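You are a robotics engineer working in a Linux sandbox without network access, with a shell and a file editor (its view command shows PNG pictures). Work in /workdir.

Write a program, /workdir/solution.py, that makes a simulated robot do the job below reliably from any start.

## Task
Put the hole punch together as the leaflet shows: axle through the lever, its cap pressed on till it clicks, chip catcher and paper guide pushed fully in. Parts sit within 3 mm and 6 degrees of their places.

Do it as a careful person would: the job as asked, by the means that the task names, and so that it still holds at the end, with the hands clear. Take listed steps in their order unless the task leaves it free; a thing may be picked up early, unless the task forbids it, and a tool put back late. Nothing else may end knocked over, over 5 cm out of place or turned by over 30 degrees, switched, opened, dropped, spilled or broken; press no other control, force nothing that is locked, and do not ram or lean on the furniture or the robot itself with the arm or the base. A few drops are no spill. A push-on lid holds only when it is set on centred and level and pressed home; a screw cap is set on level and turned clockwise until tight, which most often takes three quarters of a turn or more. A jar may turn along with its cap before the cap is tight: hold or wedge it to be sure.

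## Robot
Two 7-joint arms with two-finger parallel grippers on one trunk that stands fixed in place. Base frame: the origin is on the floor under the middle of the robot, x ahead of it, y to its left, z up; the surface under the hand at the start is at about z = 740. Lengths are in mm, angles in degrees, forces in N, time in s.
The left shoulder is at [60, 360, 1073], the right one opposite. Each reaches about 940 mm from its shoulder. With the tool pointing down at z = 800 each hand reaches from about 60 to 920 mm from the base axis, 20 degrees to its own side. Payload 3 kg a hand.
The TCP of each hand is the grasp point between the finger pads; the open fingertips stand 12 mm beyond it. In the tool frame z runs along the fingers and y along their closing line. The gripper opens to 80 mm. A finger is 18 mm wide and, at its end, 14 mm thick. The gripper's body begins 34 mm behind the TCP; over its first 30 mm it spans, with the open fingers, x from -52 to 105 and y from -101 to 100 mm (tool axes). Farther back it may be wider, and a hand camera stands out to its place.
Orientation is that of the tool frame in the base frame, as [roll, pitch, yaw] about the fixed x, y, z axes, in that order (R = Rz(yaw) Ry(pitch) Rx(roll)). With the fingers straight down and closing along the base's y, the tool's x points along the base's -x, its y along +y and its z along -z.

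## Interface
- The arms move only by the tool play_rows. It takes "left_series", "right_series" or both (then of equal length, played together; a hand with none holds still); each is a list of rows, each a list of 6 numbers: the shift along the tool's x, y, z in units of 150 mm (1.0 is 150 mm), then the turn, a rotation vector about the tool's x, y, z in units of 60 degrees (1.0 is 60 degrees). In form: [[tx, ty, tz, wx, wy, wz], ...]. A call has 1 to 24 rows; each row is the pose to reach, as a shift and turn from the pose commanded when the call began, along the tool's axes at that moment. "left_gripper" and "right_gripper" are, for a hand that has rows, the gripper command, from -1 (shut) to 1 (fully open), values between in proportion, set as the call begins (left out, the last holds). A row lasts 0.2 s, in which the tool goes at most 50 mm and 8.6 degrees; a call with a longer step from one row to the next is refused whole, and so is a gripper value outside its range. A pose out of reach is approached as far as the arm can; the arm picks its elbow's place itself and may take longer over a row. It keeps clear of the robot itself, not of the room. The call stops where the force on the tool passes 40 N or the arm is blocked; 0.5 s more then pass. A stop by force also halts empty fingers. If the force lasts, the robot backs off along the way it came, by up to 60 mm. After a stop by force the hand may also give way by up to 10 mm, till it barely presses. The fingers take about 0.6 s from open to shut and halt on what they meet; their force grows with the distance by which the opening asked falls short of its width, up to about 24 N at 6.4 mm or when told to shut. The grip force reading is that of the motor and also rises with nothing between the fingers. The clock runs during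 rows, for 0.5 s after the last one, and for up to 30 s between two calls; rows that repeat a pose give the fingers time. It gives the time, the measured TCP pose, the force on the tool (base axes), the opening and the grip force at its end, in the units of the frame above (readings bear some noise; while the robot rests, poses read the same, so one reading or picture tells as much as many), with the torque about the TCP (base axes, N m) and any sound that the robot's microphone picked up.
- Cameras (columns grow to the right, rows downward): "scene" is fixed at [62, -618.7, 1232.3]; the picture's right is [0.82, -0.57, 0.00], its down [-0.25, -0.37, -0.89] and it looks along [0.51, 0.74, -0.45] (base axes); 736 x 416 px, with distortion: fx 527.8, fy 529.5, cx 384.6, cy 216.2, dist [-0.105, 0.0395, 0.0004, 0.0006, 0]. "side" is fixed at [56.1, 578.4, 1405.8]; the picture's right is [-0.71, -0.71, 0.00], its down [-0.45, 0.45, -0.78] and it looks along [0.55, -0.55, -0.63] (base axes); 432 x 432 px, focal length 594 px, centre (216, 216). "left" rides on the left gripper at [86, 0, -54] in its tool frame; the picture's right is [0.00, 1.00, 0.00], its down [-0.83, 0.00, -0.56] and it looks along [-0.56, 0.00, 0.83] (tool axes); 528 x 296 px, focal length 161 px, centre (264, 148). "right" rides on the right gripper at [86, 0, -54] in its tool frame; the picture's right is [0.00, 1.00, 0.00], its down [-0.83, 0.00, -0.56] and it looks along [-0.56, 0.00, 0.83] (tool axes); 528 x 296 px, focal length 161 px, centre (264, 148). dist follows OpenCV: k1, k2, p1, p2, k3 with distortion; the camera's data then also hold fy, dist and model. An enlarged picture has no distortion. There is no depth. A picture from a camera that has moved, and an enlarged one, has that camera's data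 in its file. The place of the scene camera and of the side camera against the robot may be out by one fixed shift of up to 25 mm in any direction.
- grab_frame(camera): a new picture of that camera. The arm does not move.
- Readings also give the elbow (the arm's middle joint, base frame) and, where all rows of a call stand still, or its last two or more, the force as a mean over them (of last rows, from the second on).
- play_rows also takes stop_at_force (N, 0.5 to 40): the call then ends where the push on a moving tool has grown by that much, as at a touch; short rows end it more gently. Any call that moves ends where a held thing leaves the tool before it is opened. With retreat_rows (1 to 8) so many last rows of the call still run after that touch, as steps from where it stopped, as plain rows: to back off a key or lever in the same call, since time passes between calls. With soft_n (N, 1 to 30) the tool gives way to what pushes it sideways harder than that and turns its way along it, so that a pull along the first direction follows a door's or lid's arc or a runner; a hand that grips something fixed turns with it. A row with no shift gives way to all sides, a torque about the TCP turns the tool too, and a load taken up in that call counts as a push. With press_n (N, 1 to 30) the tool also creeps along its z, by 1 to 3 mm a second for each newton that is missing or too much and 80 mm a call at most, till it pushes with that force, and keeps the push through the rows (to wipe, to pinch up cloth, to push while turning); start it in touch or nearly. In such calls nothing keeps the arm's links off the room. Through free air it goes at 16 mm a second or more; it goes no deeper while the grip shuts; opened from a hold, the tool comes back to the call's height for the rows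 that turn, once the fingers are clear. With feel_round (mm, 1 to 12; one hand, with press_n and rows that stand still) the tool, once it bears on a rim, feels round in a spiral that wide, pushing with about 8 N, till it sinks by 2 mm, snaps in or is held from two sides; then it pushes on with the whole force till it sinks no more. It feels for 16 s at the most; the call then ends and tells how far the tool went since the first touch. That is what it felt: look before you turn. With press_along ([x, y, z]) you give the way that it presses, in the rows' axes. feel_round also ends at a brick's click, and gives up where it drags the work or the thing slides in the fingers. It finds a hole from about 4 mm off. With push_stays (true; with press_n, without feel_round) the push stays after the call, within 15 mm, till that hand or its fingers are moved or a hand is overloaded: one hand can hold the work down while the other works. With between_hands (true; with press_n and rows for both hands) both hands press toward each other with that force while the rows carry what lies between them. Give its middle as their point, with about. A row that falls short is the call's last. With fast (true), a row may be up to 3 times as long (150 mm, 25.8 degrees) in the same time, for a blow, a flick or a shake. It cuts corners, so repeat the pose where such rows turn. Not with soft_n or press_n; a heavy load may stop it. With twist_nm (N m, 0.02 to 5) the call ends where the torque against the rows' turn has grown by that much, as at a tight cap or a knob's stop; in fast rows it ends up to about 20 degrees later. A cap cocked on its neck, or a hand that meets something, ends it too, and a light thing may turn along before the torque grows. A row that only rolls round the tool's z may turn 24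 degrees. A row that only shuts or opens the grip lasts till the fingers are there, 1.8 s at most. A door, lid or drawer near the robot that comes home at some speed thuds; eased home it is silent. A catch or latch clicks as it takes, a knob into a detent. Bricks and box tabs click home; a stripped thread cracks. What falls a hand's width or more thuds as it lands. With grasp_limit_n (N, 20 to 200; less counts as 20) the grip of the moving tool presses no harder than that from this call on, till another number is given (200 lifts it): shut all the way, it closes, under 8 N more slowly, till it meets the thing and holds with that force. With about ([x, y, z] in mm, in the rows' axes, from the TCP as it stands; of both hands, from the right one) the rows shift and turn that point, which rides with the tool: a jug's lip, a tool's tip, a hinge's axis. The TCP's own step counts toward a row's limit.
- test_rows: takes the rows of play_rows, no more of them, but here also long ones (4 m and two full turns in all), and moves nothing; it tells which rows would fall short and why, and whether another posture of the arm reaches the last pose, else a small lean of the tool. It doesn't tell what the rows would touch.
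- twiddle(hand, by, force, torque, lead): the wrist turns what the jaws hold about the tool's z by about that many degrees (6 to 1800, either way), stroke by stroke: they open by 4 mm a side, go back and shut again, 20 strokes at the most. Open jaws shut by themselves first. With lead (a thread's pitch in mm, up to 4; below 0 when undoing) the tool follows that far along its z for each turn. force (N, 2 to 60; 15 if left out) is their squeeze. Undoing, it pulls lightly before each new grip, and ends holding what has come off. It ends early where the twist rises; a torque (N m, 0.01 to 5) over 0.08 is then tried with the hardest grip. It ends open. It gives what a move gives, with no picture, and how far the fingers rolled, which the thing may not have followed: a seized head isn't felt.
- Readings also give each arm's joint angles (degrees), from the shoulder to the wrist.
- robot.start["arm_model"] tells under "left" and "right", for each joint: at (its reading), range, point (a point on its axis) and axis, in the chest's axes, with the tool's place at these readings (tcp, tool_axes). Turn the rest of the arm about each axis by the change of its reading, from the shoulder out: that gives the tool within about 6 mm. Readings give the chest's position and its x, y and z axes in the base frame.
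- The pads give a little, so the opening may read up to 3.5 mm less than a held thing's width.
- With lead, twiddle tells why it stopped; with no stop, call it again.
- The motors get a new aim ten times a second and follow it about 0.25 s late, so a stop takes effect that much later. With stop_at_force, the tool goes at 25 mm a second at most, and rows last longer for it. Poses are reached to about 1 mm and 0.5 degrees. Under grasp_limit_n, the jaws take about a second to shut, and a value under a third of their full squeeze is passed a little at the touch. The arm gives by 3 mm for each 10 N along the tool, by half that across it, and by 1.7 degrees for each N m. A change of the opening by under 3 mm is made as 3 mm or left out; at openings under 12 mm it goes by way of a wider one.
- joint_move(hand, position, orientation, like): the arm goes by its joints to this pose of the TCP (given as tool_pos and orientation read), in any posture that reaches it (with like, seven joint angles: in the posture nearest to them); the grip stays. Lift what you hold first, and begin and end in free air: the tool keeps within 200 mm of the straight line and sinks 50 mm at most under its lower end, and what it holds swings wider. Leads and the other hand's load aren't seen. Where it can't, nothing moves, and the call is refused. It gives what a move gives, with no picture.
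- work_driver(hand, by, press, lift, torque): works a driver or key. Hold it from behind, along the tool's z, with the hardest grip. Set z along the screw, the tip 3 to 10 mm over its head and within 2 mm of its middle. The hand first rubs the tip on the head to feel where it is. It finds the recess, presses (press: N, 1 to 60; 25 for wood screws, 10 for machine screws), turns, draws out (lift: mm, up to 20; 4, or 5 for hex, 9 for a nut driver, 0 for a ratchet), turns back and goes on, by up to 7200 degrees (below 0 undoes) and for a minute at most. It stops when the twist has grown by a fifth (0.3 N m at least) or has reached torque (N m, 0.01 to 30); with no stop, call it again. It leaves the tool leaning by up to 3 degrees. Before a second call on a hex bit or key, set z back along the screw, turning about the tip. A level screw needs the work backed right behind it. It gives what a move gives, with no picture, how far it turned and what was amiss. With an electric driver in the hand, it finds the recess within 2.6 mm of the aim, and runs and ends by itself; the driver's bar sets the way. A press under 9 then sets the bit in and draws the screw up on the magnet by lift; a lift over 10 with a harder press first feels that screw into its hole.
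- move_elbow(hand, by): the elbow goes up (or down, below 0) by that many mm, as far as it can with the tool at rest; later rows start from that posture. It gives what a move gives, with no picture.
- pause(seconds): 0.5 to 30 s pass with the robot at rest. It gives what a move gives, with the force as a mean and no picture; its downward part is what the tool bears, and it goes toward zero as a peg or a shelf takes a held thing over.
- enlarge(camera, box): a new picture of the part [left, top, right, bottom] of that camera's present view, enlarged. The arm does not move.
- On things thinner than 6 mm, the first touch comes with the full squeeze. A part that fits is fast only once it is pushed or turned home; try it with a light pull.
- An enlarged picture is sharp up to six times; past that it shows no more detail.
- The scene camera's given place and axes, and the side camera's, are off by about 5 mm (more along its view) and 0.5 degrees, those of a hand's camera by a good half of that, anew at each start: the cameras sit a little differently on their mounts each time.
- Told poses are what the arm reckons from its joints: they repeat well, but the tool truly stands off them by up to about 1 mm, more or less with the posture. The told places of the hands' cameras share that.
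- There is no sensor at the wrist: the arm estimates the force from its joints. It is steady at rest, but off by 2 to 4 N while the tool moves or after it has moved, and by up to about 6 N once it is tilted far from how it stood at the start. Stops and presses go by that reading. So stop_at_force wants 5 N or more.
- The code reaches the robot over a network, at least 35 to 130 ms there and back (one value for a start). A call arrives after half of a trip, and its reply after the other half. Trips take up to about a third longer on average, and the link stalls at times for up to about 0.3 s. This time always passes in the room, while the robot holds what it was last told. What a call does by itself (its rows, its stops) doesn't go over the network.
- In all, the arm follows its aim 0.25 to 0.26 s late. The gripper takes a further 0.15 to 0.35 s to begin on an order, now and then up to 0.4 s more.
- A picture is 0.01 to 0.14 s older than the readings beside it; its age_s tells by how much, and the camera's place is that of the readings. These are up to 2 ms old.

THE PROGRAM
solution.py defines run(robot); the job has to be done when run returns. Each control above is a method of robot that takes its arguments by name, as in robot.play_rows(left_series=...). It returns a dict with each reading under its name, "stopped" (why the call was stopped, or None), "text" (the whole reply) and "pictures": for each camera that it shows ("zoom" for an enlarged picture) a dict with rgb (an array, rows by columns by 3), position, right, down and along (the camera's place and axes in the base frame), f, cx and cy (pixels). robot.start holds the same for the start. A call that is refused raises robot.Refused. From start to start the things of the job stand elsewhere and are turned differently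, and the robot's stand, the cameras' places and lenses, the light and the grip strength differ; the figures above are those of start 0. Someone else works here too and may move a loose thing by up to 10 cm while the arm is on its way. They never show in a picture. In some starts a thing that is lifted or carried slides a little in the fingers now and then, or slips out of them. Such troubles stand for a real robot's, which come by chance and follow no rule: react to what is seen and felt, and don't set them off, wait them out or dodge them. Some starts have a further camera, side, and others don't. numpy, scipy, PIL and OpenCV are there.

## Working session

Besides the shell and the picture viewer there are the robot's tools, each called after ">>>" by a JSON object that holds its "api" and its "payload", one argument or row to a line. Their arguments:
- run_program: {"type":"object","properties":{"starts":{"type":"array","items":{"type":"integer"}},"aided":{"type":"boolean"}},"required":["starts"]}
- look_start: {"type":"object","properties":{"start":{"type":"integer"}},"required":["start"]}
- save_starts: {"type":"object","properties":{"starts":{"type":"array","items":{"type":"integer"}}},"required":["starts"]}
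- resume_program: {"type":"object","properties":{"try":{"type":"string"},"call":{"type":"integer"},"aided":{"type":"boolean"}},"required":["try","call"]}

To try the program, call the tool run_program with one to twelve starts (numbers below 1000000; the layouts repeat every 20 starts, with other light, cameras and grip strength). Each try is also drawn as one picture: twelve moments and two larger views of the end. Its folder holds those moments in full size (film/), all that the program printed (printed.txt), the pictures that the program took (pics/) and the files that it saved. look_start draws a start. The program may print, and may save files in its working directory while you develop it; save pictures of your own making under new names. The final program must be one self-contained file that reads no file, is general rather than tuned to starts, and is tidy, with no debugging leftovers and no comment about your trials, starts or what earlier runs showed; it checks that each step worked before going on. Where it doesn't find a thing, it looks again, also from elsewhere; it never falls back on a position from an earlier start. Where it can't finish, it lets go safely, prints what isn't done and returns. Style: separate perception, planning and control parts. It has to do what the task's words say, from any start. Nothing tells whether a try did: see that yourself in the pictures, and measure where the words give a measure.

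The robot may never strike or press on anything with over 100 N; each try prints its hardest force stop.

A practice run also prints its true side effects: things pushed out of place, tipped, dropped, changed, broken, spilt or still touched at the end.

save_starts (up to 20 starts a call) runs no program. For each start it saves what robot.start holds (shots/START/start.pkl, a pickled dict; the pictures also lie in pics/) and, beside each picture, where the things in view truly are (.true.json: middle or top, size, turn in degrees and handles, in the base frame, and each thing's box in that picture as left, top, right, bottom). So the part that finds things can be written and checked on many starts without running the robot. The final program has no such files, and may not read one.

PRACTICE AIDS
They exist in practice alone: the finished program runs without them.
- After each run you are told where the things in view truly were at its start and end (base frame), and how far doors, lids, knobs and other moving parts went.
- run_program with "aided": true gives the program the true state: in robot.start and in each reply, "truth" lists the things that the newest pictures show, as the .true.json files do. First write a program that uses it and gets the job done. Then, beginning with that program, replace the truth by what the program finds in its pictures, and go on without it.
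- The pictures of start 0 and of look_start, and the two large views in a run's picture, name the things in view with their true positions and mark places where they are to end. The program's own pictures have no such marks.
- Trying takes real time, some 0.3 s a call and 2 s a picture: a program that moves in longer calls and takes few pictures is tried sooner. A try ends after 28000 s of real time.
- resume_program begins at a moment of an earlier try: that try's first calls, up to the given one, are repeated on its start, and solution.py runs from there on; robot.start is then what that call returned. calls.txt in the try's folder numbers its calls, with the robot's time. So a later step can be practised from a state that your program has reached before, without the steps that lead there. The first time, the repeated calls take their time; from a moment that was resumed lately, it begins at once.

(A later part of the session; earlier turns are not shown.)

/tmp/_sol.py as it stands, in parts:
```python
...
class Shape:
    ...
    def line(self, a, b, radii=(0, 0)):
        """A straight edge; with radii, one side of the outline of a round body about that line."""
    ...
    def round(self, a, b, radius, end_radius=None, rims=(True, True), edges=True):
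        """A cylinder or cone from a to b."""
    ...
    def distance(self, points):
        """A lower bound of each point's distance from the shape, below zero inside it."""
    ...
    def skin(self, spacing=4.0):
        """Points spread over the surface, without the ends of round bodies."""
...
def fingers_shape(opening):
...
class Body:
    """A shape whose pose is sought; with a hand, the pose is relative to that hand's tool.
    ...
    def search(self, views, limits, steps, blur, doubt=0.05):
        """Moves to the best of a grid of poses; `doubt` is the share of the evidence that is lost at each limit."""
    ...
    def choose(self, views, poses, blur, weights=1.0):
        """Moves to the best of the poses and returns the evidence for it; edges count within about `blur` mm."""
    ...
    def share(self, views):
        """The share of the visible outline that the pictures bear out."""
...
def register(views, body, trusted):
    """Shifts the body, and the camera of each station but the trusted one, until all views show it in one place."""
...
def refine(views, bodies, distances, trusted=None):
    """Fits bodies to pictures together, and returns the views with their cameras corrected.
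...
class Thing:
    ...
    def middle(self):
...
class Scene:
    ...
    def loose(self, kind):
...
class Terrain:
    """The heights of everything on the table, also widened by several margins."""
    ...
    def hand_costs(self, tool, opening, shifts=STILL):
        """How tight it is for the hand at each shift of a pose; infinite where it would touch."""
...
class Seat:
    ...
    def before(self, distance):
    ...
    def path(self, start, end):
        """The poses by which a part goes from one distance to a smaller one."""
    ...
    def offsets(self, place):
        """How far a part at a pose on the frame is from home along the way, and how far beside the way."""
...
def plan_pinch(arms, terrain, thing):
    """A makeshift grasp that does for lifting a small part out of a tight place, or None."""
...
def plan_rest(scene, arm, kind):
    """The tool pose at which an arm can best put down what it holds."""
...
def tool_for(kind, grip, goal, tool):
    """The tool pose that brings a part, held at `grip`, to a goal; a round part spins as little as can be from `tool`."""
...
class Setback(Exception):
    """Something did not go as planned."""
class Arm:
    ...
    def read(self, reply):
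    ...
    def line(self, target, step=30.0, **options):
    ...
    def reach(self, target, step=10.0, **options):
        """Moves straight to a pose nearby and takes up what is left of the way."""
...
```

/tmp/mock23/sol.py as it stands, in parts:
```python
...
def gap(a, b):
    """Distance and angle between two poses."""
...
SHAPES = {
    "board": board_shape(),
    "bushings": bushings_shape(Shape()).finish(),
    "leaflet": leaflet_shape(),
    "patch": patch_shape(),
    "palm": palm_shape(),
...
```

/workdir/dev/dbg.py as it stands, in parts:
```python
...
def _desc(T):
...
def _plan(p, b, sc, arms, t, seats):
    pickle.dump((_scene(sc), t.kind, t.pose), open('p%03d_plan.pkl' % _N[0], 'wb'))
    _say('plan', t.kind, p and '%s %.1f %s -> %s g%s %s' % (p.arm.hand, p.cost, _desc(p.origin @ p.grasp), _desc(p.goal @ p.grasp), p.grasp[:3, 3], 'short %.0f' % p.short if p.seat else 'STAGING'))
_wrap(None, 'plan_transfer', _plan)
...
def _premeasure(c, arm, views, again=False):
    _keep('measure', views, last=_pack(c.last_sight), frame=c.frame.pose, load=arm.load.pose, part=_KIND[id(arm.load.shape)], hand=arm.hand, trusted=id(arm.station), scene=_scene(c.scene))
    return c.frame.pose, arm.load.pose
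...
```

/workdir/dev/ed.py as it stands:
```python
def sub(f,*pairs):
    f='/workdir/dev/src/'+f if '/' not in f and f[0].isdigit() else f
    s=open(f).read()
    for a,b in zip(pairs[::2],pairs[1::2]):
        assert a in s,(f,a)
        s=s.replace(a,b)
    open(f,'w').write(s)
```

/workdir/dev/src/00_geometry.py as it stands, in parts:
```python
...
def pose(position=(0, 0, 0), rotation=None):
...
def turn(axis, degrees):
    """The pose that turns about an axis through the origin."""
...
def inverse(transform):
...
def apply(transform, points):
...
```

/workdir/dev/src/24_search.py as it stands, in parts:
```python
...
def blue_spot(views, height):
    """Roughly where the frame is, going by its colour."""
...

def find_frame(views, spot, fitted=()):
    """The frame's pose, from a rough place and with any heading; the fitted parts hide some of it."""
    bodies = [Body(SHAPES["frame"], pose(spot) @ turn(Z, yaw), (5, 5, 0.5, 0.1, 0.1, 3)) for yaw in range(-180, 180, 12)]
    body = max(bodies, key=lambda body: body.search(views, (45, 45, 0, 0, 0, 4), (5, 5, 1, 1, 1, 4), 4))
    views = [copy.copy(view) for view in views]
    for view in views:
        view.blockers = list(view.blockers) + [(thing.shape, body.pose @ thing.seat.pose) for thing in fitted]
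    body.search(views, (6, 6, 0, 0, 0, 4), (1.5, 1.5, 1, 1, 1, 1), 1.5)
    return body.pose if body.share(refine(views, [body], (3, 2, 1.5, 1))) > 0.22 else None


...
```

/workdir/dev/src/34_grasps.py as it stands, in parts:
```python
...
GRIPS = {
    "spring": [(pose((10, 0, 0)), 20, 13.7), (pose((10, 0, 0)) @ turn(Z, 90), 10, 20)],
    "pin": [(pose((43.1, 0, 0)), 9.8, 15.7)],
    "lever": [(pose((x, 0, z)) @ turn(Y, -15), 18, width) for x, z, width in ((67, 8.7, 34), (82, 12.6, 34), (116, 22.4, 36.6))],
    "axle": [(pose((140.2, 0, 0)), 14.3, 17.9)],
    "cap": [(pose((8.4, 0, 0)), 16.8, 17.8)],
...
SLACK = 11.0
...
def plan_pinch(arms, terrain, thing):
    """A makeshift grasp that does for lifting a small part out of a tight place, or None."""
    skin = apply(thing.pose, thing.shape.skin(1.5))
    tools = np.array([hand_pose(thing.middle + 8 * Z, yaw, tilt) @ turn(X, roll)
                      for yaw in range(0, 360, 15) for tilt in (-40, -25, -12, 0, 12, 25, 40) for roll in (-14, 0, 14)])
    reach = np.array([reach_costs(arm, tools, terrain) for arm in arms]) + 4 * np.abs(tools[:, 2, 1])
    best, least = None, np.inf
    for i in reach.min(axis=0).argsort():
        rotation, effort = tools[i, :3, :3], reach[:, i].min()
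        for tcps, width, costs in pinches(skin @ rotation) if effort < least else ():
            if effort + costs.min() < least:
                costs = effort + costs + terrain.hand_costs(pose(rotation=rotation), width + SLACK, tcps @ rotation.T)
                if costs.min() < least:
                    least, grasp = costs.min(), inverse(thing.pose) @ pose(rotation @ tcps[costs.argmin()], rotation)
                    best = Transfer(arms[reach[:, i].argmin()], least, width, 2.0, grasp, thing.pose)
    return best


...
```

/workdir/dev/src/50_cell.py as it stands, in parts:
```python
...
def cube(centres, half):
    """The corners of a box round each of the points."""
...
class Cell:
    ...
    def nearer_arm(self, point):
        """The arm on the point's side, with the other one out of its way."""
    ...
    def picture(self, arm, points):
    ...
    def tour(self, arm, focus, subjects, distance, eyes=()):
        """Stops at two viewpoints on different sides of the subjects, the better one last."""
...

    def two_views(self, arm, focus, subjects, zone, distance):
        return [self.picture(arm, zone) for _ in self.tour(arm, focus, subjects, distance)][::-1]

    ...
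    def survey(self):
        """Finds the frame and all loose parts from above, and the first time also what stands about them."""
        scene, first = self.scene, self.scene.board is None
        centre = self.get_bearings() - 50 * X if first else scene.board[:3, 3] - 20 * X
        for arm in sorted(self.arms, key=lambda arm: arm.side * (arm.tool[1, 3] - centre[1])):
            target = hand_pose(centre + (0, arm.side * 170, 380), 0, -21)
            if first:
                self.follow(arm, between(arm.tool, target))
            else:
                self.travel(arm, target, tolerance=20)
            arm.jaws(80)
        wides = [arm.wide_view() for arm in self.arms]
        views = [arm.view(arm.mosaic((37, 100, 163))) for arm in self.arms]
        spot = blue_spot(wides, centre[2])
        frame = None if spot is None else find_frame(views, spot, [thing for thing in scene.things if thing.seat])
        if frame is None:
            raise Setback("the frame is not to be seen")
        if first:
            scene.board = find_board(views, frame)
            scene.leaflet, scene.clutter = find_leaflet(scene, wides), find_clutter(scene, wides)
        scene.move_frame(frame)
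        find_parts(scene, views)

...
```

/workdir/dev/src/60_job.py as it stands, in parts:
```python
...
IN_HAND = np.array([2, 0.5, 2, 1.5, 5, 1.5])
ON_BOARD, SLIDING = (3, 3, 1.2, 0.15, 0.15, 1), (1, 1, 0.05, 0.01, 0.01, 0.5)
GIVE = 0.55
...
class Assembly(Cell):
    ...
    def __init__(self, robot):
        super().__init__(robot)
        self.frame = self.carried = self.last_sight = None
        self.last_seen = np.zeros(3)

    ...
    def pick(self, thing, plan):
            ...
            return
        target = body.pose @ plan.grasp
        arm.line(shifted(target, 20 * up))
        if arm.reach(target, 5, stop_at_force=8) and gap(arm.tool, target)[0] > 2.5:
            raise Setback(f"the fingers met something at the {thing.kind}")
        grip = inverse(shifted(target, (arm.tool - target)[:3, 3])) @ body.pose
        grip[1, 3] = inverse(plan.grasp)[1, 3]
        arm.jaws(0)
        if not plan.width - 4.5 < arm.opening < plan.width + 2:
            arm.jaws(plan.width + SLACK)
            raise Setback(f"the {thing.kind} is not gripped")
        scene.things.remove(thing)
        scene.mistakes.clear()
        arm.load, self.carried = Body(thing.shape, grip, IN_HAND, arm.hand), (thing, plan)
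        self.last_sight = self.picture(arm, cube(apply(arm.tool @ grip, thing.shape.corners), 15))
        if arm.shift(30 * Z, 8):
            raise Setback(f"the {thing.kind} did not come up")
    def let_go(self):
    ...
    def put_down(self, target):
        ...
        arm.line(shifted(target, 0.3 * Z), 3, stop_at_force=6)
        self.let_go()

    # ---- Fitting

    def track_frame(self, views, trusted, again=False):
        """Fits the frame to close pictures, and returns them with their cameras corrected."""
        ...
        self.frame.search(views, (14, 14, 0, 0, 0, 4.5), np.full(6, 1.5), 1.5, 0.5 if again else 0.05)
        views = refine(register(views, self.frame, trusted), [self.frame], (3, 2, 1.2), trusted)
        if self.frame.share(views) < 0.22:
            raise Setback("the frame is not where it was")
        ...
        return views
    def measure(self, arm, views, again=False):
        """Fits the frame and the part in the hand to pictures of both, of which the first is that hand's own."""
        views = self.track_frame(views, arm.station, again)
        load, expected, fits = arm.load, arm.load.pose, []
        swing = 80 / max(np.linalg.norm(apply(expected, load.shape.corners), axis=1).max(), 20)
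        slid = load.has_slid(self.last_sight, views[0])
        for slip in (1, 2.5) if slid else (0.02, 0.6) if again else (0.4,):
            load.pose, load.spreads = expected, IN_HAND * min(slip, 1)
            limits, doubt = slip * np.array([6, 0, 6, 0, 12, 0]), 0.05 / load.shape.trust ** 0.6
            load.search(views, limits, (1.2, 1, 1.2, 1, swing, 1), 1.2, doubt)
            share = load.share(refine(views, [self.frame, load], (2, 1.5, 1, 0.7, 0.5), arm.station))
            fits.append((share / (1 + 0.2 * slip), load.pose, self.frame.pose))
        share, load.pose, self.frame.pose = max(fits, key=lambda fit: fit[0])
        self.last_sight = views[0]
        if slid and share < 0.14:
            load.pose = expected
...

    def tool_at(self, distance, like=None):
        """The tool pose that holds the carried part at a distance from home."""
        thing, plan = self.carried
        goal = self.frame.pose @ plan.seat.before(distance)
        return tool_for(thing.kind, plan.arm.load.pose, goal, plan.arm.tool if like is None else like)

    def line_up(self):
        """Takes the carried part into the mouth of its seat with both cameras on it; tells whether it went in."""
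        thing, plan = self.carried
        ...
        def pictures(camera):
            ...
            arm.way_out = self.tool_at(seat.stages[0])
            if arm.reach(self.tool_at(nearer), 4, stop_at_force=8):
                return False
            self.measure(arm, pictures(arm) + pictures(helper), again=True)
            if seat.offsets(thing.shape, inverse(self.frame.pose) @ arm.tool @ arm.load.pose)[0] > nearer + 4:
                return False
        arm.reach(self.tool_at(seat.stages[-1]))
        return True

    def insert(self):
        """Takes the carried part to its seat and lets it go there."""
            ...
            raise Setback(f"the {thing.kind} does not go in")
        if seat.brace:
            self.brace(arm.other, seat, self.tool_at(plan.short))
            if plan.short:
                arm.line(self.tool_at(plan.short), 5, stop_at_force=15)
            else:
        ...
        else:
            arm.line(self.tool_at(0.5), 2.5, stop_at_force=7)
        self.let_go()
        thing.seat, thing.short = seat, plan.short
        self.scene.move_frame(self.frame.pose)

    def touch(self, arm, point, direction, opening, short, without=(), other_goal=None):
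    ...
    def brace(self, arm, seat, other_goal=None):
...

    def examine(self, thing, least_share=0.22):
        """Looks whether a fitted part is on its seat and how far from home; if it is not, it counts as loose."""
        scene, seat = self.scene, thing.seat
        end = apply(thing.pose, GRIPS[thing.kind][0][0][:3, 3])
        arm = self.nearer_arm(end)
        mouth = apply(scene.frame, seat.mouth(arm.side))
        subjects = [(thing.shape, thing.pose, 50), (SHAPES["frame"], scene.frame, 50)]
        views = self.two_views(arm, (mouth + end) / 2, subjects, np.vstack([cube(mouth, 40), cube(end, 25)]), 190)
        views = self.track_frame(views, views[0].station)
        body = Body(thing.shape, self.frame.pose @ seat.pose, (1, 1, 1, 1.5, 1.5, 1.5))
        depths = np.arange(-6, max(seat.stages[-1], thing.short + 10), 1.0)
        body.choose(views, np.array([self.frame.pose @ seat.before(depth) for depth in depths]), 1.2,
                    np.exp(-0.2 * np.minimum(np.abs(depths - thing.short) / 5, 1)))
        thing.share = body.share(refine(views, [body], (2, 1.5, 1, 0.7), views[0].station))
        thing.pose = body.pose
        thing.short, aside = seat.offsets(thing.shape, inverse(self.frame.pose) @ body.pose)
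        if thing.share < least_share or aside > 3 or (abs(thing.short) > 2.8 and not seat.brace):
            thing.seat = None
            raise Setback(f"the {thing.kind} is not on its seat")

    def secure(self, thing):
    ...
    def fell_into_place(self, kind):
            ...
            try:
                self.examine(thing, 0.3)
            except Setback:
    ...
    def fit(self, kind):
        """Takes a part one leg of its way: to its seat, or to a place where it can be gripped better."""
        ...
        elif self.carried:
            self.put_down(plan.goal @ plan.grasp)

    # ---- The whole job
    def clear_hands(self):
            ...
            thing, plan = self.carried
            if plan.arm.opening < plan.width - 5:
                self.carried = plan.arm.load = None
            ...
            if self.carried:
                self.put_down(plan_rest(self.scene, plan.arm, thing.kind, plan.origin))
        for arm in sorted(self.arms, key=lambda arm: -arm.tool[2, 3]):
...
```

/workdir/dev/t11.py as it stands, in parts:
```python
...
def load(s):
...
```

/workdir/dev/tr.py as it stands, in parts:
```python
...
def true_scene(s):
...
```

```bash
cd /workdir/dev && cat ed.py && cat > /tmp/e1.py <<'EOF'
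import sys; sys.path.insert(0,'/workdir/dev')
from ed import sub
sub('60_job.py',
'''(3, 3, 1.2, 0.15, 0.15, 1), (1, 1, 0.05, 0.01, 0.01, 0.5)''','''(3, 3, 1.2, 0.15, 0.15, 1), (0.6, 0.6, 0.4, 0.05, 0.05, 0.3)''',
'''if not plan.width - 4.5 < arm.opening''','''if not plan.narrowest < arm.opening''',
'''        views = refine(register(views, self.frame, trusted), [self.frame], (3, 2, 1.2), trusted)
''','''        views = refine(views if again else register(views, self.frame, trusted), [self.frame], (3, 2, 1.2), trusted)
''',
'''            share = load.share(refine(views, [self.frame, load], (2, 1.5, 1, 0.7, 0.5), arm.station))
            fits.append((share / (1 + 0.2 * slip), load.pose, self.frame.pose))
        share, load.pose, self.frame.pose = max(fits, key=lambda fit: fit[0])
        self.last_sight = views[0]
''','''            corrected = refine(views, [self.frame, load], (2, 1.5, 1, 0.7, 0.5), arm.station)
            fits.append((load.share(corrected) / (1 + 0.2 * slip), load.pose, self.frame.pose, corrected[-1].camera))
        share, load.pose, self.frame.pose, camera = max(fits, key=lambda fit: fit[0])
        self.last_sight, arm.other.settled = views[0], (arm.other.tool, camera)
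''' if False else '''            corrected = refine(views, [self.frame, load], (2, 1.5, 1, 0.7, 0.5), arm.station)
            fits.append((load.share(corrected) / (1 + 0.2 * slip), load.pose, self.frame.pose, corrected[-1].camera))
        share, load.pose, self.frame.pose, self.watcher = max(fits, key=lambda fit: fit[0])
        self.last_sight = views[0]
''',
'''        """Fits the frame and the part in the hand to pictures of both, of which the first is that hand's own."""
        views = self.track_frame''','''        """Fits the frame and the part in the hand to pictures of both, of which the first is that hand's own.

        When it is done again, the other hand has not moved since, and its camera's pose is known from the last time.
        """
        for view in views:
            if again and view.station is not arm.station:
                view.camera = self.watcher
        views = self.track_frame''',
'''self.frame = self.carried = self.last_sight = None''','''self.frame = self.carried = self.last_sight = self.watcher = None''',
'''    def tool_at(self, distance, like=None):
        """The tool pose that holds the carried part at a distance from home."""
        thing, plan = self.carried
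        goal = self.frame.pose @ plan.seat.before(distance)
        return tool_for(thing.kind, plan.arm.load.pose, goal, plan.arm.tool if like is None else like)
''','''    def tool_on(self, place, like=None):
        """The tool pose that holds the carried part at a pose on the frame."""
        thing, plan = self.carried
        return tool_for(thing.kind, plan.arm.load.pose, self.frame.pose @ place, plan.arm.tool if like is None else like)

    def tool_at(self, distance, like=None):
        """The tool pose that holds the carried part at a distance from home."""
        return self.tool_on(self.carried[1].seat.before(distance), like)
''',
'''        """Takes the carried part into the mouth of its seat with both cameras on it; tells whether it went in."""''',
'''        """Takes the carried part through the stages of its seat with both cameras on it; tells whether it went in."""''',
'''            if arm.reach(self.tool_at(nearer), 4, stop_at_force=8):
                return False
            self.measure(arm, pictures(arm) + pictures(helper), again=True)
            if seat.offsets(thing.shape, inverse(self.frame.pose) @ arm.tool @ arm.load.pose)[0] > nearer + 4:
                return False
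        arm.reach(self.tool_at(seat.stages[-1]))
        return True
''','''            for place in seat.path(stage, nearer):
                if arm.reach(self.tool_on(place), 4, stop_at_force=8) and gap(arm.tool, self.tool_at(nearer))[0] > 2:
                    return False
            self.measure(arm, pictures(arm) + pictures(helper), again=True)
            if seat.offsets(inverse(self.frame.pose) @ arm.tool @ arm.load.pose)[0] > nearer + 3:
                return False
        return True
''',
'''        if seat.brace:
            self.brace(arm.other, seat, self.tool_at(plan.short))
''','''        if seat.brace:
            arm.reach(self.tool_at(seat.stages[-1]))
            self.brace(arm.other, seat, self.tool_at(plan.short))
''',
'''        else:
            arm.line(self.tool_at(0.5), 2.5, stop_at_force=7)
        self.let_go()
        thing.seat, thing.short = seat, plan.short
''','''        self.let_go()
        thing.seat, thing.short = seat, max(seat.offsets(inverse(self.frame.pose) @ thing.pose)[0], 0)
''',
'''    def examine(self, thing, least_share=0.22):
        """Looks whether a fitted part is on its seat and how far from home; if it is not, it counts as loose."""
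        scene, seat = self.scene, thing.seat
        end = apply(thing.pose, GRIPS[thing.kind][0][0][:3, 3])
        arm = self.nearer_arm(end)
        mouth = apply(scene.frame, seat.mouth(arm.side))
        subjects = [(thing.shape, thing.pose, 50), (SHAPES["frame"], scene.frame, 50)]
        views = self.two_views(arm, (mouth + end) / 2, subjects, np.vstack([cube(mouth, 40), cube(end, 25)]), 190)
        views = self.track_frame(views, views[0].station)
        body = Body(thing.shape, self.frame.pose @ seat.pose, (1, 1, 1, 1.5, 1.5, 1.5))
        depths = np.arange(-6, max(seat.stages[-1], thing.short + 10), 1.0)
        body.choose(views, np.array([self.frame.pose @ seat.before(depth) for depth in depths]), 1.2,
                    np.exp(-0.2 * np.minimum(np.abs(depths - thing.short) / 5, 1)))
        thing.share = body.share(refine(views, [body], (2, 1.5, 1, 0.7), views[0].station))
        thing.pose = body.pose
        thing.short, aside = seat.offsets(thing.shape, inverse(self.frame.pose) @ body.pose)
        if thing.share < least_share or aside > 3 or (abs(thing.short) > 2.8 and not seat.brace):
            thing.seat = None
            raise Setback(f"the {thing.kind} is not on its seat")
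''','''    def examine(self, thing, least_share=0.22, looks=2):
        """Looks whether a fitted part is on its seat and how far from home; if it is not, it counts as loose."""
        scene, seat, eyes = self.scene, thing.seat, []
        depths = np.arange(-1, 2) if thing.kind == "spring" else np.arange(-6, max(seat.stages[:3][-1], thing.short + 10))
        for _ in range(looks):
            end = apply(thing.pose, GRIPS[thing.kind][0][0][:3, 3])
            arm = self.nearer_arm(end)
            mouth = apply(scene.frame, seat.mouth(arm.side))
            subjects = [(thing.shape, thing.pose, 50), (SHAPES["frame"], scene.frame, 50)]
            zone = np.vstack([cube(mouth, 40), cube(end, 25)])
            views = self.two_views(arm, (mouth + end) / 2, subjects, zone, 190, eyes)
            views = self.track_frame(views, views[0].station)
            body = Body(thing.shape, self.frame.pose @ seat.pose, (1, 1, 1, 1.5, 1.5, 1.5))
            body.choose(views, np.array([self.frame.pose @ seat.before(depth) for depth in depths]), 1.2,
                        np.exp(-0.2 * np.minimum(np.abs(depths - thing.short) / 5, 1)))
            thing.share = body.share(refine(views, [body], (2, 1.5, 1, 0.7), views[0].station))
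            short, aside = seat.offsets(inverse(self.frame.pose) @ body.pose)
            if thing.share > least_share and aside < 3 and (seat.brace or thing.kind == "spring" or abs(short) < 2.8):
                thing.short = short if seat.brace else 0.0
                thing.pose = self.frame.pose @ seat.before(thing.short)
                return
            eyes = [view.camera[:3, 3] for view in views]
        thing.seat, thing.pose = None, body.pose
        raise Setback(f"the {thing.kind} is not on its seat")
''',
'''self.examine(thing, 0.3)''','''self.examine(thing, 0.3, 1)''',
'''            self.put_down(plan.goal @ plan.grasp)
''','''            self.put_down(plan_rest(self.scene, plan.arm, kind) if plan.goal is None else plan.goal @ plan.grasp)
''',
'''if plan.arm.opening < plan.width - 5:''','''if plan.arm.opening < plan.narrowest:''',
'''plan_rest(self.scene, plan.arm, thing.kind, plan.origin)''','''plan_rest(self.scene, plan.arm, thing.kind)''',
)
sub('50_cell.py',
'''    def two_views(self, arm, focus, subjects, zone, distance):
        return [self.picture(arm, zone) for _ in self.tour(arm, focus, subjects, distance)][::-1]''',
'''    def two_views(self, arm, focus, subjects, zone, distance, eyes=()):
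        return [self.picture(arm, zone) for _ in self.tour(arm, focus, subjects, distance, eyes)][::-1]''',
'''        spot = blue_spot(wides, centre[2])
        frame = None if spot is None else find_frame(views, spot, [thing for thing in scene.things if thing.seat])
''','''        frame = find_frame(scene, views, blue_spot(wides, centre[2]))
''')
sub('24_search.py',
'''def find_frame(views, spot, fitted=()):
    """The frame's pose, from a rough place and with any heading; the fitted parts hide some of it."""
    bodies = [Body(SHAPES["frame"], pose(spot) @ turn(Z, yaw), (5, 5, 0.5, 0.1, 0.1, 3)) for yaw in range(-180, 180, 12)]
    body = max(bodies, key=lambda body: body.search(views, (45, 45, 0, 0, 0, 4), (5, 5, 1, 1, 1, 4), 4))
    views = [copy.copy(view) for view in views]
    for view in views:
        view.blockers = list(view.blockers) + [(thing.shape, body.pose @ thing.seat.pose) for thing in fitted]
    body.search(views, (6, 6, 0, 0, 0, 4), (1.5, 1.5, 1, 1, 1, 1), 1.5)
    return body.pose if body.share(refine(views, [body], (3, 2, 1.5, 1))) > 0.22 else None
''','''def find_frame(scene, views, spot):
    """The frame's pose: where it was last seen, or round a rough place with any heading; None if it is at neither."""
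    def closer(place, bonus):
        body, seen = Body(SHAPES["frame"], place, (5, 5, 0.5, 0.1, 0.1, 3)), [copy.copy(view) for view in views]
        for view in seen:
            view.blockers = view.blockers + [(thing.shape, place @ thing.seat.pose) for thing in scene.things if thing.seat]
        body.search(seen, (6, 6, 0, 0, 0, 4), (1.5, 1.5, 1, 1, 1, 1), 1.5)
        return body.share(refine(seen, [body], (3, 2, 1.5, 1))) + bonus, body.pose

    fits = [(0.22, None)] + ([] if scene.frame is None else [closer(scene.frame, 0.1)])
    if spot is not None:
        bodies = [Body(SHAPES["frame"], pose(spot) @ turn(Z, yaw), None) for yaw in range(-180, 180, 12)]
        best = max(bodies, key=lambda body: body.search(views, (45, 45, 0, 0, 0, 4), (5, 5, 1, 1, 1, 4), 4))
        fits.append(closer(best.pose, 0))
    return max(fits, key=lambda fit: fit[0])[1]
''')
EOF
python3 /tmp/e1.py && python3 - <<'EOF'
s=open('/workdir/dev/dbg.py').read()
s=s.replace("_desc(p.goal @ p.grasp), p.grasp","'PINCH w%.1f' % p.width if p.goal is None else _desc(p.goal @ p.grasp), p.grasp")
s=s.replace("frame=c.frame.pose, load=arm.load.pose, part","frame=c.frame.pose, watcher=c.watcher, again=again, load=arm.load.pose, part")
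open('/workdir/dev/dbg.py','w').write(s)
EOF
export OMP_NUM_THREADS=1 OPENBLAS_NUM_THREADS=1; grep -n "find_frame\|offsets(" src/*.py *.py | head -20; cat tr.py; cat t30.py
```

```text
def sub(f,*pairs):
    f='/workdir/dev/src/'+f if '/' not in f and f[0].isdigit() else f
    s=open(f).read()
    for a,b in zip(pairs[::2],pairs[1::2]):
        assert a in s,(f,a)
        s=s.replace(a,b)
    open(f,'w').write(s)
src/24_search.py:236:def find_frame(scene, views, spot):
src/34_grasps.py:46:    def offsets(self, place):
src/50_cell.py:137:        frame = find_frame(scene, views, blue_spot(wides, centre[2]))
src/60_job.py:154:            if seat.offsets(inverse(self.frame.pose) @ arm.tool @ arm.load.pose)[0] > nearer + 3:
src/60_job.py:172:        thing.seat, thing.short = seat, max(seat.offsets(inverse(self.frame.pose) @ thing.pose)[0], 0)
src/60_job.py:231:            short, aside = seat.offsets(inverse(self.frame.pose) @ body.pose)
t10.py:8:    spot=blue_spot(W,748);fr=find_frame(V,spot);t1=time.time();sc.board=find_board(V,fr);sc.move_frame(fr)
# scenes from the saved truth
from t11 import *
import json
NAMES={'return spring':'spring','punch pin':'pin','punch lever':'lever','lever axle':'axle','chip catcher':'catcher','paper guide':'guide','axle cap':'cap'}
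OFF={'spring':90,'pin':270,'lever':270,'axle':90,'catcher':0,'guide':180,'cap':214}
def truth(s):
    T={}
    for f in glob.glob(f'/workdir/shots/{s%20}/pics/*.true.json'):
        for t in json.load(open(f))['things']:
            if 'centre' in t: T[t['name'],tuple(t['centre'])]=t
    return list(T.values())
def true_scene(s):
    T=truth(s);g=lambda n:next((t for t in T if t['name']==n),None)
    sc=Scene();f=g('punch frame')['centre'];sc.frame=pose((f[0],f[1],748));sc.board=pose((f[0]-30,f[1],748))
    l=g('hole punch leaflet');sc.leaflet=pose((l['centre'][0]-96,l['centre'][1],740))@turn(Z,l['yaw']+90) if l else pose((f[0]+140,f[1],740))
    ref,_=load(22);sc.clutter=ref.clutter+np.r_[(sc.frame-ref.frame)[:2,3],0]
    for t in T:
        k=NAMES.get(t['name'])
        if not k: continue
        R=turn(Z,t['yaw']+OFF[k]);m=SHAPES[k].middle
        if k=='pin': R=R@turn(Y,t['tilt']-90)
        if k=='spring' and t['tilt']<20: R=UPRIGHT
        if k=='lever' and t['tilt']>2: R=R@turn(Y,t['tilt'])
        if k in RESTS: P=sc.board@RESTS[k]
        else:
            P=pose(t['centre'])@R@pose(-m)
            if k=='pin' and t['tilt']<20: pass
            elif k=='pin': P=sc.settle(k,P,2)
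            else: P=sc.settle(k,P,0 if k=='spring' else 12)
        sc.things.append(Thing(k,P))
    return sc,mkarms(s)
def hmap(sc):
    te=Terrain(sc);im=cv2.applyColorMap(np.clip((te.heights-735)*2.5,0,255).astype(np.uint8),cv2.COLORMAP_JET)
    for t in sc.things:
        if t.kind in('spring','pin'):
            for q in apply(t.pose,t.shape.skin(1.5)): im[te.cells(q)]=(255,255,255) if t.kind=='spring' else (0,200,255)
    return im[200:750,250:1150][::-1,::-1].copy()
if __name__=='__main__':
    ims=[]
    for s in range(20):
        sc,_=true_scene(s);im=cv2.resize(hmap(sc),(468,286),interpolation=cv2.INTER_AREA);cv2.putText(im,'%d n%d'%(s,len(sc.things)),(4,20),0,.7,(255,255,255),2);ims.append(im)
    sheet(ims,4)
# replay measure sequences: python3 t30.py RUN...   (a sequence starts at a measure with 3 stations)
import sys,lib
from ld import *
class A: pass
def replay(f,prev=None):
    d=pickle.load(open(f,'rb'));vs=mkviews(d['views']);sc=mkscene(d['scene'])
    if 'last' not in d: return
    c=Assembly.__new__(Assembly);c.scene=sc;a=A();a.station=d['trusted'];a.load=Body(SHAPES[d['part']],prev[1] if prev else d['load'],IN_HAND,d['hand'])
    for v in vs: v.blockers=[(s,p) for s,p in v.blockers if not any(s is q and np.allclose(p,r) for q,r in sc.solids())]+sc.solids()
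    c.last_sight=mkviews([d['last']])[0]
    if prev: c.frame=Body(SHAPES['frame'],prev[0],None)
    last={};start=a.load.pose
    r0=lib.refine
    def r(*x,**k): last['v']=r0(*x,**k);return last['v']
    lib.refine=r
    try: c.measure(a,vs,again=bool(prev))
    except Setback as e: print(f[-28:-12],e);return
    finally: lib.refine=r0
    V=r0(last['v'],[Body(c.frame.shape,c.frame.pose,np.full(6,.01)),Body(a.load.shape,a.load.pose,np.full(6,.01),a.load.hand)],(1,.5),a.station)
    part=inverse(c.frame.pose)@vs[0].tools[d['hand']]@a.load.pose
    print('  ' if prev else '>>',f.split('/')[-2][:3],f.split('start')[1][:-12],d['part'][:5],(part[:3,3]).round(1),part[:3,0],'dl',as_six(a.load.pose@inverse(start))[[0,2,4]].round(1),'fr %.2f %.2f ld %.2f %.2f'%(c.frame.share(V[:1]),c.frame.share(V[1:]),a.load.share(V[:1]),a.load.share(V[1:])),flush=True)
    replay.views,replay.bodies=V,[c.frame,a.load]
    return c.frame.pose,a.load.pose
if __name__=='__main__':
  for run in sys.argv[1:]:
    prev=None
    for f in sorted(glob.glob('/workdir/runs/%s/v*_measure.pkl'%run)):
        if len({v['station'] for v in pickle.load(open(f,'rb'))['views']})==3: prev=replay(f)
        elif prev: prev=replay(f,prev)
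```

```bash
cd /workdir/dev && export OMP_NUM_THREADS=1 OPENBLAS_NUM_THREADS=1; cat t33.py; (time python3 t33.py spring 18 6) 2>&1 | cut -c1-220 & (time python3 t33.py pin 1 4 14) 2>&1 | cut -c1-220; wait
```

```text
from tr import *
kinds=sys.argv[1].split(',')
for s in map(int,sys.argv[2:]):
    sc,arms=true_scene(s);print('==',s,sc.frame[:3,3],flush=True)
    for kind in 'spring spring pin pin lever axle cap catcher guide'.split():
        th=sc.loose(kind)[0]
        if kind in kinds or kinds==['all']: legs(sc,arms,th)
        else: th.seat=sc.free_seats(kind)[0];sc.move_frame(sc.frame)
== 1 [680.  35. 748.]
   pinch w 6.2 [21.28 -0.01  8.97] [ 0.02 -1.   -0.  ] roll 0
pin     left  0.3 [ 57. 102.   6.] ax0.1 | lean 0@  -0 yaw  -0 camhigh | lean 0@ -45 yaw -44 camhigh | g [21.28 -0.01  8.97] STAGE [467. -82. 743.] 9s
pin     right 2.1 [-230. -100.   -2.] ax0.1 | lean48@ -45 yaw 135 camhigh | lean34@ -18 yaw -18 camlow | g [49.1  0.   7. ] short 0 2s
   pinch w 5.9 [26.12  0.    8.92] [-0.  1.  0.] roll -0
pin     right 0.2 [  21. -217.    6.] ax0.1 | lean 0@  90 yaw  90 camhigh | lean 0@  90 yaw  90 camhigh | g [26.12  0.    8.92] STAGE [450.  71. 743.] 9s
pin     right 1.9 [-230.   60.   -2.] ax0.1 | lean48@ -90 yaw  90 camhigh | lean34@ -18 yaw -18 camlow | g [49.1  0.   7. ] short 0 1s
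== 4 [680. -15. 748.]
   pinch w 5.9 [26.12  0.    8.92] [0. 1. 0.] roll 0
pin     right 0.2 [ 33. -83.   6.] ax0.1 | lean 0@ 164 yaw 165 camhigh | lean 0@  89 yaw  90 camhigh | g [26.12  0.    8.92] STAGE [450.  51. 743.] 12s
pin     right 2.5 [-230.   90.   -2.] ax0.1 | lean26@ -90 yaw  90 camhigh | lean56@ -36 yaw -36 camlow | g [45.1  0.   8. ] short 0 2s
pin     right 3.0 [ -57. -300.    2.] ax-0.1 | lean28@  93 yaw  93 camlow | lean68@ -18 yaw 162 camhigh | g [45.1  0.   8. ] short 0 1s
== 14 [630. 135. 748.]
pin     right 1.0 [-130.  -20.   24.] ax1.0 | lean 0@  94 yaw  54 camhigh | lean 0@ -45 yaw -18 camhigh | g [45.1  0.   0. ] short 0 3s
   pinch w 48.8 [25.13  2.15  5.56] [ 0.99  0.09 -0.14] roll 0
pin     right 0.4 [ -45. -222.    6.] ax0.1 | lean 0@  99 yaw 105 camhigh | lean 0@ 101 yaw  95 camhigh | g [25.13  2.15  5.56] STAGE [424. 145. 743.] 8s
pin     right 2.3 [-230.   10.   -2.] ax0.1 | lean14@  -0 yaw  -0 camlow | lean68@ -18 yaw 162 camhigh | g [45.1  0.   7. ] short 0 1s

real	0m50.481s
user	0m44.047s
sys	0m0.293s
== 18 [680. -15. 748.]
spring  left  0.6 [-79. 130.  10.] ax1.0 | lean11@ 144 yaw -36 camhigh | lean11@ -18 yaw 162 camhigh | g [18.  0.  0.] short 0 6s
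   pinch w 13.7 [18.68 -2.43  0.  ] [-0. -0. -1.] roll 0
spring  right 0.3 [96. 12. 10.] ax1.0 | lean12@  -0 yaw 180 camhigh | lean12@-162 yaw  18 camhigh | g [18.68 -2.43  0.  ] STAGE [590.  85. 748.] 51s
spring  right 0.6 [-90. 100.  10.] ax1.0 | lean11@-162 yaw  18 camhigh | lean11@  -0 yaw 180 camhigh | g [18.  0.  0.] short 0 5s
== 6 [680. 135. 748.]
spring  left  2.4 [117.  -7.  -1.] ax0.0 | lean 0@   2 yaw   2 camhigh | lean 0@  -0 yaw  -0 camhigh | g [16.  0.  8.] STAGE [580.  15. 755.] 51s
spring  right 2.1 [-110. -120.    7.] ax0.0 | lean23@ 180 yaw 180 camlow | lean67@ -18 yaw 162 camhigh | g [4. 0. 9.] short 0 5s
spring  right 0.8 [-171.   18.    2.] ax1.0 | lean 0@  -0 yaw  -0 camhigh | lean 0@ -45 yaw -18 camhigh | g [20.  0.  5.] short 0 5s

real	2m5.058s
user	1m58.614s
sys	0m0.260s
```

```bash
cd /workdir/dev && export OMP_NUM_THREADS=1 OPENBLAS_NUM_THREADS=1; cat t11.py | head -40; cat > /tmp/q.py <<'EOF'
import sys; sys.path.insert(0,'/workdir/dev')
import os; os.chdir('/workdir/dev')
from tr import *
sc,arms=true_scene(18)
th=[t for t in sc.loose('spring') if t.middle[0]>740][0]
import time;t0=time.time()
p=plan_pinch(arms,Terrain(sc,[th]),th);print(time.time()-t0)
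T=p.origin@p.grasp;print(inverse(sc.frame)@T,p.cost,p.width)
for n,sh in(('f',fingers_shape(round(p.width+11))),('p',SHAPES['palm']),('c',SHAPES['camera'])):
    pts=apply(T,sh.skin(2.0));print(n,SHAPES['frame'].distance(apply(inverse(sc.frame),pts)).min(),SHAPES['leaflet'].distance(apply(inverse(sc.leaflet),pts)).min())
print(sc.leaflet[:3,3]-sc.frame[:3,3])
EOF
python3 /tmp/q.py
```

```text
from ld import *
import time,sys
class A:
    def __init__(s,st,h):
        s.hand=h;s.side=1 if h=='left' else -1;s.kinematics=Kinematics(st,h);s.load=None;s.opening=30
        s.tool=hand_pose((430,s.side*440,1100),-s.side*25,-15);s.parked=s.angles=s.kinematics.postures(s.tool[None])[0][0]
def desc(T):
    l,y=lean_and_yaw(T);z=T[:3,2];return 'lean%2.0f@%4.0f yaw%4.0f cam%s'%(np.linalg.norm(l),np.degrees(np.arctan2(z[1],z[0])),y,'low' if T[2,0]<-.01 else 'high')
def mkarms(s):
    st=pickle.load(open(f'../shots/{s%20}/start.pkl','rb'));arms=[A(st,'left'),A(st,'right')];arms[0].other,arms[1].other=arms[1],arms[0];return arms
def load(s):
    sc=Scene();sc.frame,sc.board,sc.leaflet,sc.clutter,th=pickle.load(open(f'scene{s}.pkl','rb'));sc.things=[Thing(*t) for t in th]
    return sc,mkarms(s)
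def legs(sc,arms,th):
    kind=th.kind;seats=[q for q in SEATS[kind] if not any(q is t.seat for t in sc.fitted(kind))]
    th.pose=sc.snap(kind,th.pose)
    for leg in range(3):
        t0=time.time();p=plan_transfer(sc,arms,th,seats)
        if p is None: print(kind,'NO PLAN',th.middle-sc.frame[:3,3],th.pose[:3,0]);break
        if p.goal is None:
            print('   pinch w %.1f'%p.width,p.grasp[:3,3],p.grasp[:3,1],'roll %.0f'%np.degrees(np.arcsin((p.origin@p.grasp)[2,1])));sc.things.remove(th);p.arm.load=Body(th.shape,inverse(p.grasp),None,p.arm.hand);p.arm.opening=p.width;p.goal=plan_rest(sc,p.arm,kind)@inverse(p.grasp);p.arm.load=None;sc.things.append(th)
        print('%-7s %-5s %.1f'%(kind,p.arm.hand,p.cost),np.round(th.middle-sc.frame[:3,3]),'ax%.1f'%th.pose[2,0],'|',desc(p.origin@p.grasp),'|',desc(p.goal@p.grasp),'| g',p.grasp[:3,3],'short %d'%p.short if p.seat else 'STAGE %s'%np.round(p.goal[:3,3]),'%.0fs'%(time.time()-t0))
        th.pose=p.goal
        if p.seat: break
    th.seat=(p.seat if p and p.seat else seats[0]);sc.move_frame(sc.frame)
if __name__=='__main__':
  for s in map(int,sys.argv[1:]):
    sc,arms=load(s);print('==',s,sc.frame[:3,3])
    for kind in 'spring spring pin pin lever axle cap catcher guide'.split():
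        if sc.loose(kind): legs(sc,arms,sc.loose(kind)[0])
0.9226174354553223
[[ 0.98 -0.    0.21 93.57]
 [-0.   -1.   -0.   12.  ]
 [ 0.21  0.   -0.98 18.68]
 [ 0.    0.    0.    1.  ]] 0.2600456958595012 13.699999999999998
f 0.7411464063675339 38.83641494943039
p -9.725475526778837 61.41020209280514
c 29.3249650573689 3.84125771682393
[140.   0.  -8.]
```

```bash
cd /workdir/dev && export OMP_NUM_THREADS=1 OPENBLAS_NUM_THREADS=1; python3 - <<'EOF'
from ed import sub
sub('34_grasps.py','''                costs = effort + costs + terrain.hand_costs(pose(rotation=rotation), width + SLACK, tcps @ rotation.T)
                if costs.min() < least:
                    least, grasp = costs.min(), inverse(thing.pose) @ pose(rotation @ tcps[costs.argmin()], rotation)
''','''                tcps = tcps @ rotation.T
                costs = effort + costs + terrain.hand_costs(pose(tcps[0], rotation), width + SLACK, tcps - tcps[0])
                if costs.min() < least:
                    least, grasp = costs.min(), inverse(thing.pose) @ pose(tcps[costs.argmin()], rotation)
''')
EOF
python3 /tmp/q.py; (time python3 t33.py spring 18 ; python3 t33.py pin 3 9 ) 2>&1 | cut -c1-220 > /tmp/a.txt & (time python3 t33.py pin 1 4 14 11) 2>&1 | cut -c1-220; wait; cat /tmp/a.txt
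```

```text
1.476752758026123
== 1 [680.  35. 748.]
   pinch w 22.7 [39.58  3.98  9.02] [ 0.96 -0.24 -0.14] roll 0
pin     left  3.2 [ 57. 102.   6.] ax0.1 | lean25@-105 yaw  75 camhigh | lean25@ 121 yaw -59 camhigh | g [39.58  3.98  9.02] STAGE [433. -82. 743.] 11s
pin     right 2.0 [-230. -100.   -2.] ax0.1 | lean15@-135 yaw-135 camlow | lean68@ -36 yaw 144 camhigh | g [45.1  0.   7. ] short 0 2s
   pinch w 14.5 [48.18 -6.07 10.04] [ 0.7   0.71 -0.1 ] roll 0
pin     right 1.4 [  21. -217.    6.] ax0.1 | lean12@  45 yaw  45 camlow | lean12@-135 yaw-135 camlow | g [48.18 -6.07 10.04] STAGE [460.  39. 743.] 8s
pin     left  2.4 [-220.  -20.   -2.] ax0.1 | lean37@  90 yaw -90 camhigh | lean45@  36 yaw  36 camlow | g [47.1  0.   8. ] short 0 1s
== 4 [680. -15. 748.]
   pinch w 38.0 [32.17 -0.95  9.8 ] [-0.96 -0.26  0.13] roll 0
pin     right 2.3 [ 33. -83.   6.] ax0.1 | lean25@  90 yaw -90 camhigh | lean25@-120 yaw  60 camhigh | g [32.17 -0.95  9.8 ] STAGE [433.  92. 743.] 10s
pin     left  2.0 [-230.   90.   -2.] ax0.1 | lean14@ 135 yaw 135 camlow | lean68@  36 yaw-144 camhigh | g [45.1  0.   7. ] short 0 2s
pin     right 2.4 [ -57. -300.    2.] ax-0.1 | lean28@  93 yaw  93 camlow | lean68@ -36 yaw 144 camhigh | g [45.1  0.   8. ] short 0 1s
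== 14 [630. 135. 748.]
pin     right 1.0 [-130.  -20.   24.] ax1.0 | lean 0@  94 yaw  54 camhigh | lean 0@ -45 yaw -18 camhigh | g [45.1  0.   0. ] short 0 2s
   pinch w 18.3 [47.88 -3.06  7.8 ] [ 0.64  0.77 -0.09] roll 0
pin     right 1.2 [ -45. -222.    6.] ax0.1 | lean 0@ 140 yaw 150 camhigh | lean 0@ -48 yaw -40 camhigh | g [47.88 -3.06  7.8 ] STAGE [506.   5. 751.] 8s
pin     right 2.0 [-100. -130.    6.] ax0.1 | lean26@-180 yaw 180 camlow | lean56@ -36 yaw 144 camhigh | g [45.1  0.   8. ] short 0 1s
== 11 [630. -15. 748.]
   pinch w 12.0 [44.96 -4.69 11.67] [ 0.93  0.34 -0.13] roll 0
pin     right 2.0 [-172.  135.   -2.] ax0.1 | lean25@-165 yaw-165 camlow | lean25@-160 yaw-160 camlow | g [44.96 -4.69 11.67] STAGE [400.  99. 743.] 10s
pin     left  2.0 [-230.   90.   -2.] ax0.1 | lean48@  90 yaw -90 camhigh | lean34@  18 yaw  18 camlow | g [49.1  0.   7. ] short 0 2s
pin     right 1.1 [ -59. -100.    6.] ax0.1 | lean 3@ 168 yaw -12 camhigh | lean 3@ -90 yaw  90 camhigh | g [43.1  0.   8. ] STAGE [400.  51. 743.] 8s
pin     right 2.0 [-230.   90.   -2.] ax0.1 | lean48@ -90 yaw  90 camhigh | lean34@ -36 yaw -36 camlow | g [47.1  0.   7. ] short 0 1s

real	1m9.715s
user	1m5.843s
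sys	0m0.226s
== 18 [680. -15. 748.]
spring  left  0.6 [-79. 130.  10.] ax1.0 | lean11@ 144 yaw -36 camhigh | lean11@ -18 yaw 162 camhigh | g [18.  0.  0.] short 0 7s
spring NO PLAN [96. 12. 10.] [0. 0. 1.]

real	0m56.858s
user	0m53.378s
sys	0m0.094s
== 3 [730. -15. 748.]
pin     right 2.7 [-169.  167.    2.] ax-0.1 | lean28@  10 yaw  10 camlow | lean68@ -36 yaw 144 camhigh | g [45.1  0.   8. ] short 0 2s
   pinch w 6.2 [21.28  0.01  8.97] [-0.02 -1.    0.  ] roll 0
pin     left  0.3 [-192. -236.   -2.] ax0.1 | lean 0@ 129 yaw 135 camhigh | lean 0@  46 yaw  44 camhigh | g [21.28  0.01  8.97] STAGE [517. -68. 743.] 8s
pin     left  2.0 [-230.  -70.   -2.] ax0.1 | lean48@  45 yaw-135 camhigh | lean34@  36 yaw  36 camlow | g [47.1  0.   7. ] short 0 1s
== 9 [630.  35. 748.]
pin     right 1.0 [  23. -141.    6.] ax0.1 | lean 3@ 120 yaw -60 camhigh | lean 3@ -90 yaw  90 camhigh | g [47.1  0.   8. ] STAGE [400.  71. 743.] 9s
pin     right 1.9 [-230.   60.   -2.] ax0.1 | lean48@ -90 yaw  90 camhigh | lean34@ -18 yaw -18 camlow | g [49.1  0.   7. ] short 0 2s
   pinch w 18.5 [44.5   0.15  8.27] [-0.52  0.85  0.07] roll 0
pin     right 0.6 [ -24. -140.    6.] ax0.1 | lean 0@   5 yaw  15 camhigh | lean 0@  57 yaw  77 camhigh | g [44.5   0.15  8.27] STAGE [383.  78. 743.] 8s
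pin     left  2.2 [-230.   60.   -2.] ax0.1 | lean26@-135 yaw-135 camlow | lean56@  36 yaw-144 camhigh | g [45.1  0.   8. ] short 0 1sTraceback (most recent call last):
  File "/tmp/q.py", line 8, in <module>
    T=p.origin@p.grasp;print(inverse(sc.frame)@T,p.cost,p.width)
      ^^^^^^^^
AttributeError: 'NoneType' object has no attribute 'origin'
```

```bash
cd /workdir/dev && export OMP_NUM_THREADS=1 OPENBLAS_NUM_THREADS=1; (time python3 mock.py 22) 2>&1 | tail -40 | cut -c1-170 > /tmp/a.txt & (time python3 mock.py 37) 2>&1 | tail -40 | cut -c1-170; wait; cat /tmp/a.txt
```

```text
[0|0] cwd /tmp/mock37 [511.0, 180.5, 1064.3]
[9|10] plan spring left 0.6 [528  92 766] lean11@180 yaw-0 -> [646  -5 810] lean11@-0 yaw180 g[18.  0.  0.] short 0
[49|22] plan spring right 0.6 [501  62 766] lean11@-90 yaw90 -> [646  75 810] lean11@-0 yaw180 g[18.  0.  0.] short 0
[86|32] plan pin right 2.6 [498  84 763] lean10@131 yaw131 -> [641  77 825] lean68@-18 yaw162 g[51.1  0.   5. ] short 0
[128|39] plan pin right 2.6 [ 530 -220  765] lean26@141 yaw141 -> [638  -2 819] lean56@-18 yaw162 g[45.1  0.   8. ] short 0
[169|46] plan lever left 0.5 [667 205 772] lean1@-74 yaw-61 -> [622  35 839] lean0@-180 yaw-180 g[66.22  0.   11.6 ] short 0
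[223|52] plan axle right 1.2 [ 705 -214  768] lean0@90 yaw90 -> [688 -39 829] lean0@90 yaw90 g[146.2   0.    2. ] short 0
[257|55]   touch left [688 110 833] lean30@-90 yaw-90 [0. 0. 0.] q[   0   40   20  103   30   34 -100] d[ 5 -5  3] gap 179
[272|59] plan cap left 0.9 [ 583 -220  764] lean1@-0 yaw180 -> [688 109 829] lean0@-90 yaw-90 g[12.4  0.   2. ] short 0
[299|63]   touch right [688 -55 833] lean30@90 yaw90 [0. 0. 0.] q[  4  43  20  99  28  33 -94] d[ 5 -5  3] gap 91
[314|66]   touch right [688 -53 835] lean20@90 yaw-90 [0. 0. 0.] q[16 41  8 97 22 36 95] d[0 0 0] gap 433
[317|66]   touch left [688 132 833] lean30@-90 yaw-90 [0. 0. 0.] q[  -1   39   18  104   32   35 -103] d[ 5 -4  3] gap 71
[334|71] plan catcher right 1.5 [ 485 -104  765] lean2@124 yaw15 -> [646 -79 768] lean0@90 yaw90 g[123.   0.  16.] short 45
[365|74]   touch left [637 112 764] lean50@-90 yaw90 [0. 0. 0.] q[ -8  47  25 108  62  36  44] d[ 8 -6  2] gap 152
[381|77]   touch left [637 112 764] lean50@-90 yaw90 [0. 0. 0.] q[ -7  47  24 108  63  36  44] d[ 8 -6  2] gap 522
[384|77]   touch right [ 646 -102  774] lean20@90 yaw90 [0. 0. 0.] q[  4  42  18 110  17  25 -88] d[ 6 -8  5] gap 144
[401|81] plan guide left 2.1 [424 279 765] lean1@-166 yaw-43 -> [587 143 769] lean0@-90 yaw-90 g[137.4   0.   17. ] short 0
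[432|84]   touch right [586 -41 766] lean40@90 yaw-90 [0. 0. 0.] q[ -1  44  30 115  58  20  55] d[10 -9  5] gap 146


real	1m26.955s
user	1m21.239s
sys	0m0.390s
[0|0] cwd /tmp/mock22 [452.3, 252.1, 1094.0]
[9|9] plan spring right 0.6 [590 132 766] lean11@18 yaw18 -> [645  76 811] lean11@-0 yaw-0 g[18.  0.  0.] short 0
[47|21] plan spring left 0.7 [670 135 766] lean11@-90 yaw90 -> [641  -4 811] lean11@-0 yaw180 g[18.  0.  5.] short 0
[89|30] plan pin right 2.9 [442  43 756] lean50@-28 yaw152 -> [639  80 821] lean45@-36 yaw-36 g[47.1  0.   8. ] short 0
[134|37] plan pin left 2.5 [426 -38 756] lean40@58 yaw-122 -> [639  -9 819] lean45@36 yaw36 g[45.1  0.   8. ] short 0
[179|45] plan lever left 0.5 [659 239 772] lean1@24 yaw-90 -> [621  36 839] lean0@0 yaw0 g[66.22  0.   11.6 ] short 0
[234|51] plan axle right 2.4 [ 706 -216  773] lean22@90 yaw-90 -> [688 -43 833] lean22@90 yaw-90 g[150.2   0.    6. ] short 0
[265|54]   touch left [687 112 830] lean40@-90 yaw-90 [0. 0. 0.] q[  -5   42   23  103   43   36 -113] d[ 7 -6  3] gap 174
[281|58] plan cap left 0.9 [ 583 -218  764] lean1@180 yaw180 -> [687 110 829] lean0@-90 yaw-90 g[12.4  0.   2. ] short 0
[308|60]   touch right [688 -54 833] lean30@90 yaw90 [0. 0. 0.] q[  4  43  20  99  28  33 -94] d[ 5 -5  3] gap 91
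[323|63]   touch right [688 -53 835] lean20@90 yaw-90 [0. 0. 0.] q[16 41  8 97 22 36 95] d[0 0 0] gap 432
[326|64]   touch left [687 132 833] lean30@-90 yaw-90 [0. 0. 0.] q[  -1   39   18  104   32   35 -103] d[ 5 -4  3] gap 71
[344|68] plan catcher right 1.7 [ 456 -195  764] lean4@165 yaw81 -> [646 -78 768] lean0@90 yaw90 g[123.   0.  16.] short 45
[374|70]   touch left [636 112 764] lean50@-90 yaw90 [0. 0. 0.] q[ -8  47  25 108  62  36  44] d[ 8 -6  2] gap 152
[390|73]   touch left [636 112 764] lean50@-90 yaw90 [0. 0. 0.] q[ -7  47  24 108  63  36  44] d[ 8 -6  2] gap 522
[394|74]   touch right [ 646 -104  770] lean40@90 yaw-90 [0. 0. 0.] q[ -4  45  24 108  50  29  58] d[ 9 -8  4] gap 126
[412|78] plan guide left 2.3 [445 336 771] lean1@74 yaw-28 -> [587 143 775] lean0@-90 yaw-90 g[137.4   0.   23. ] short 0
[443|80]   touch right [586 -41 764] lean50@90 yaw-90 [0. 0. 0.] q[ -1  45  27 113  74  30  39] d[ 7 -5  1] gap 165


real	1m23.144s
user	1m16.955s
sys	0m0.402s
```

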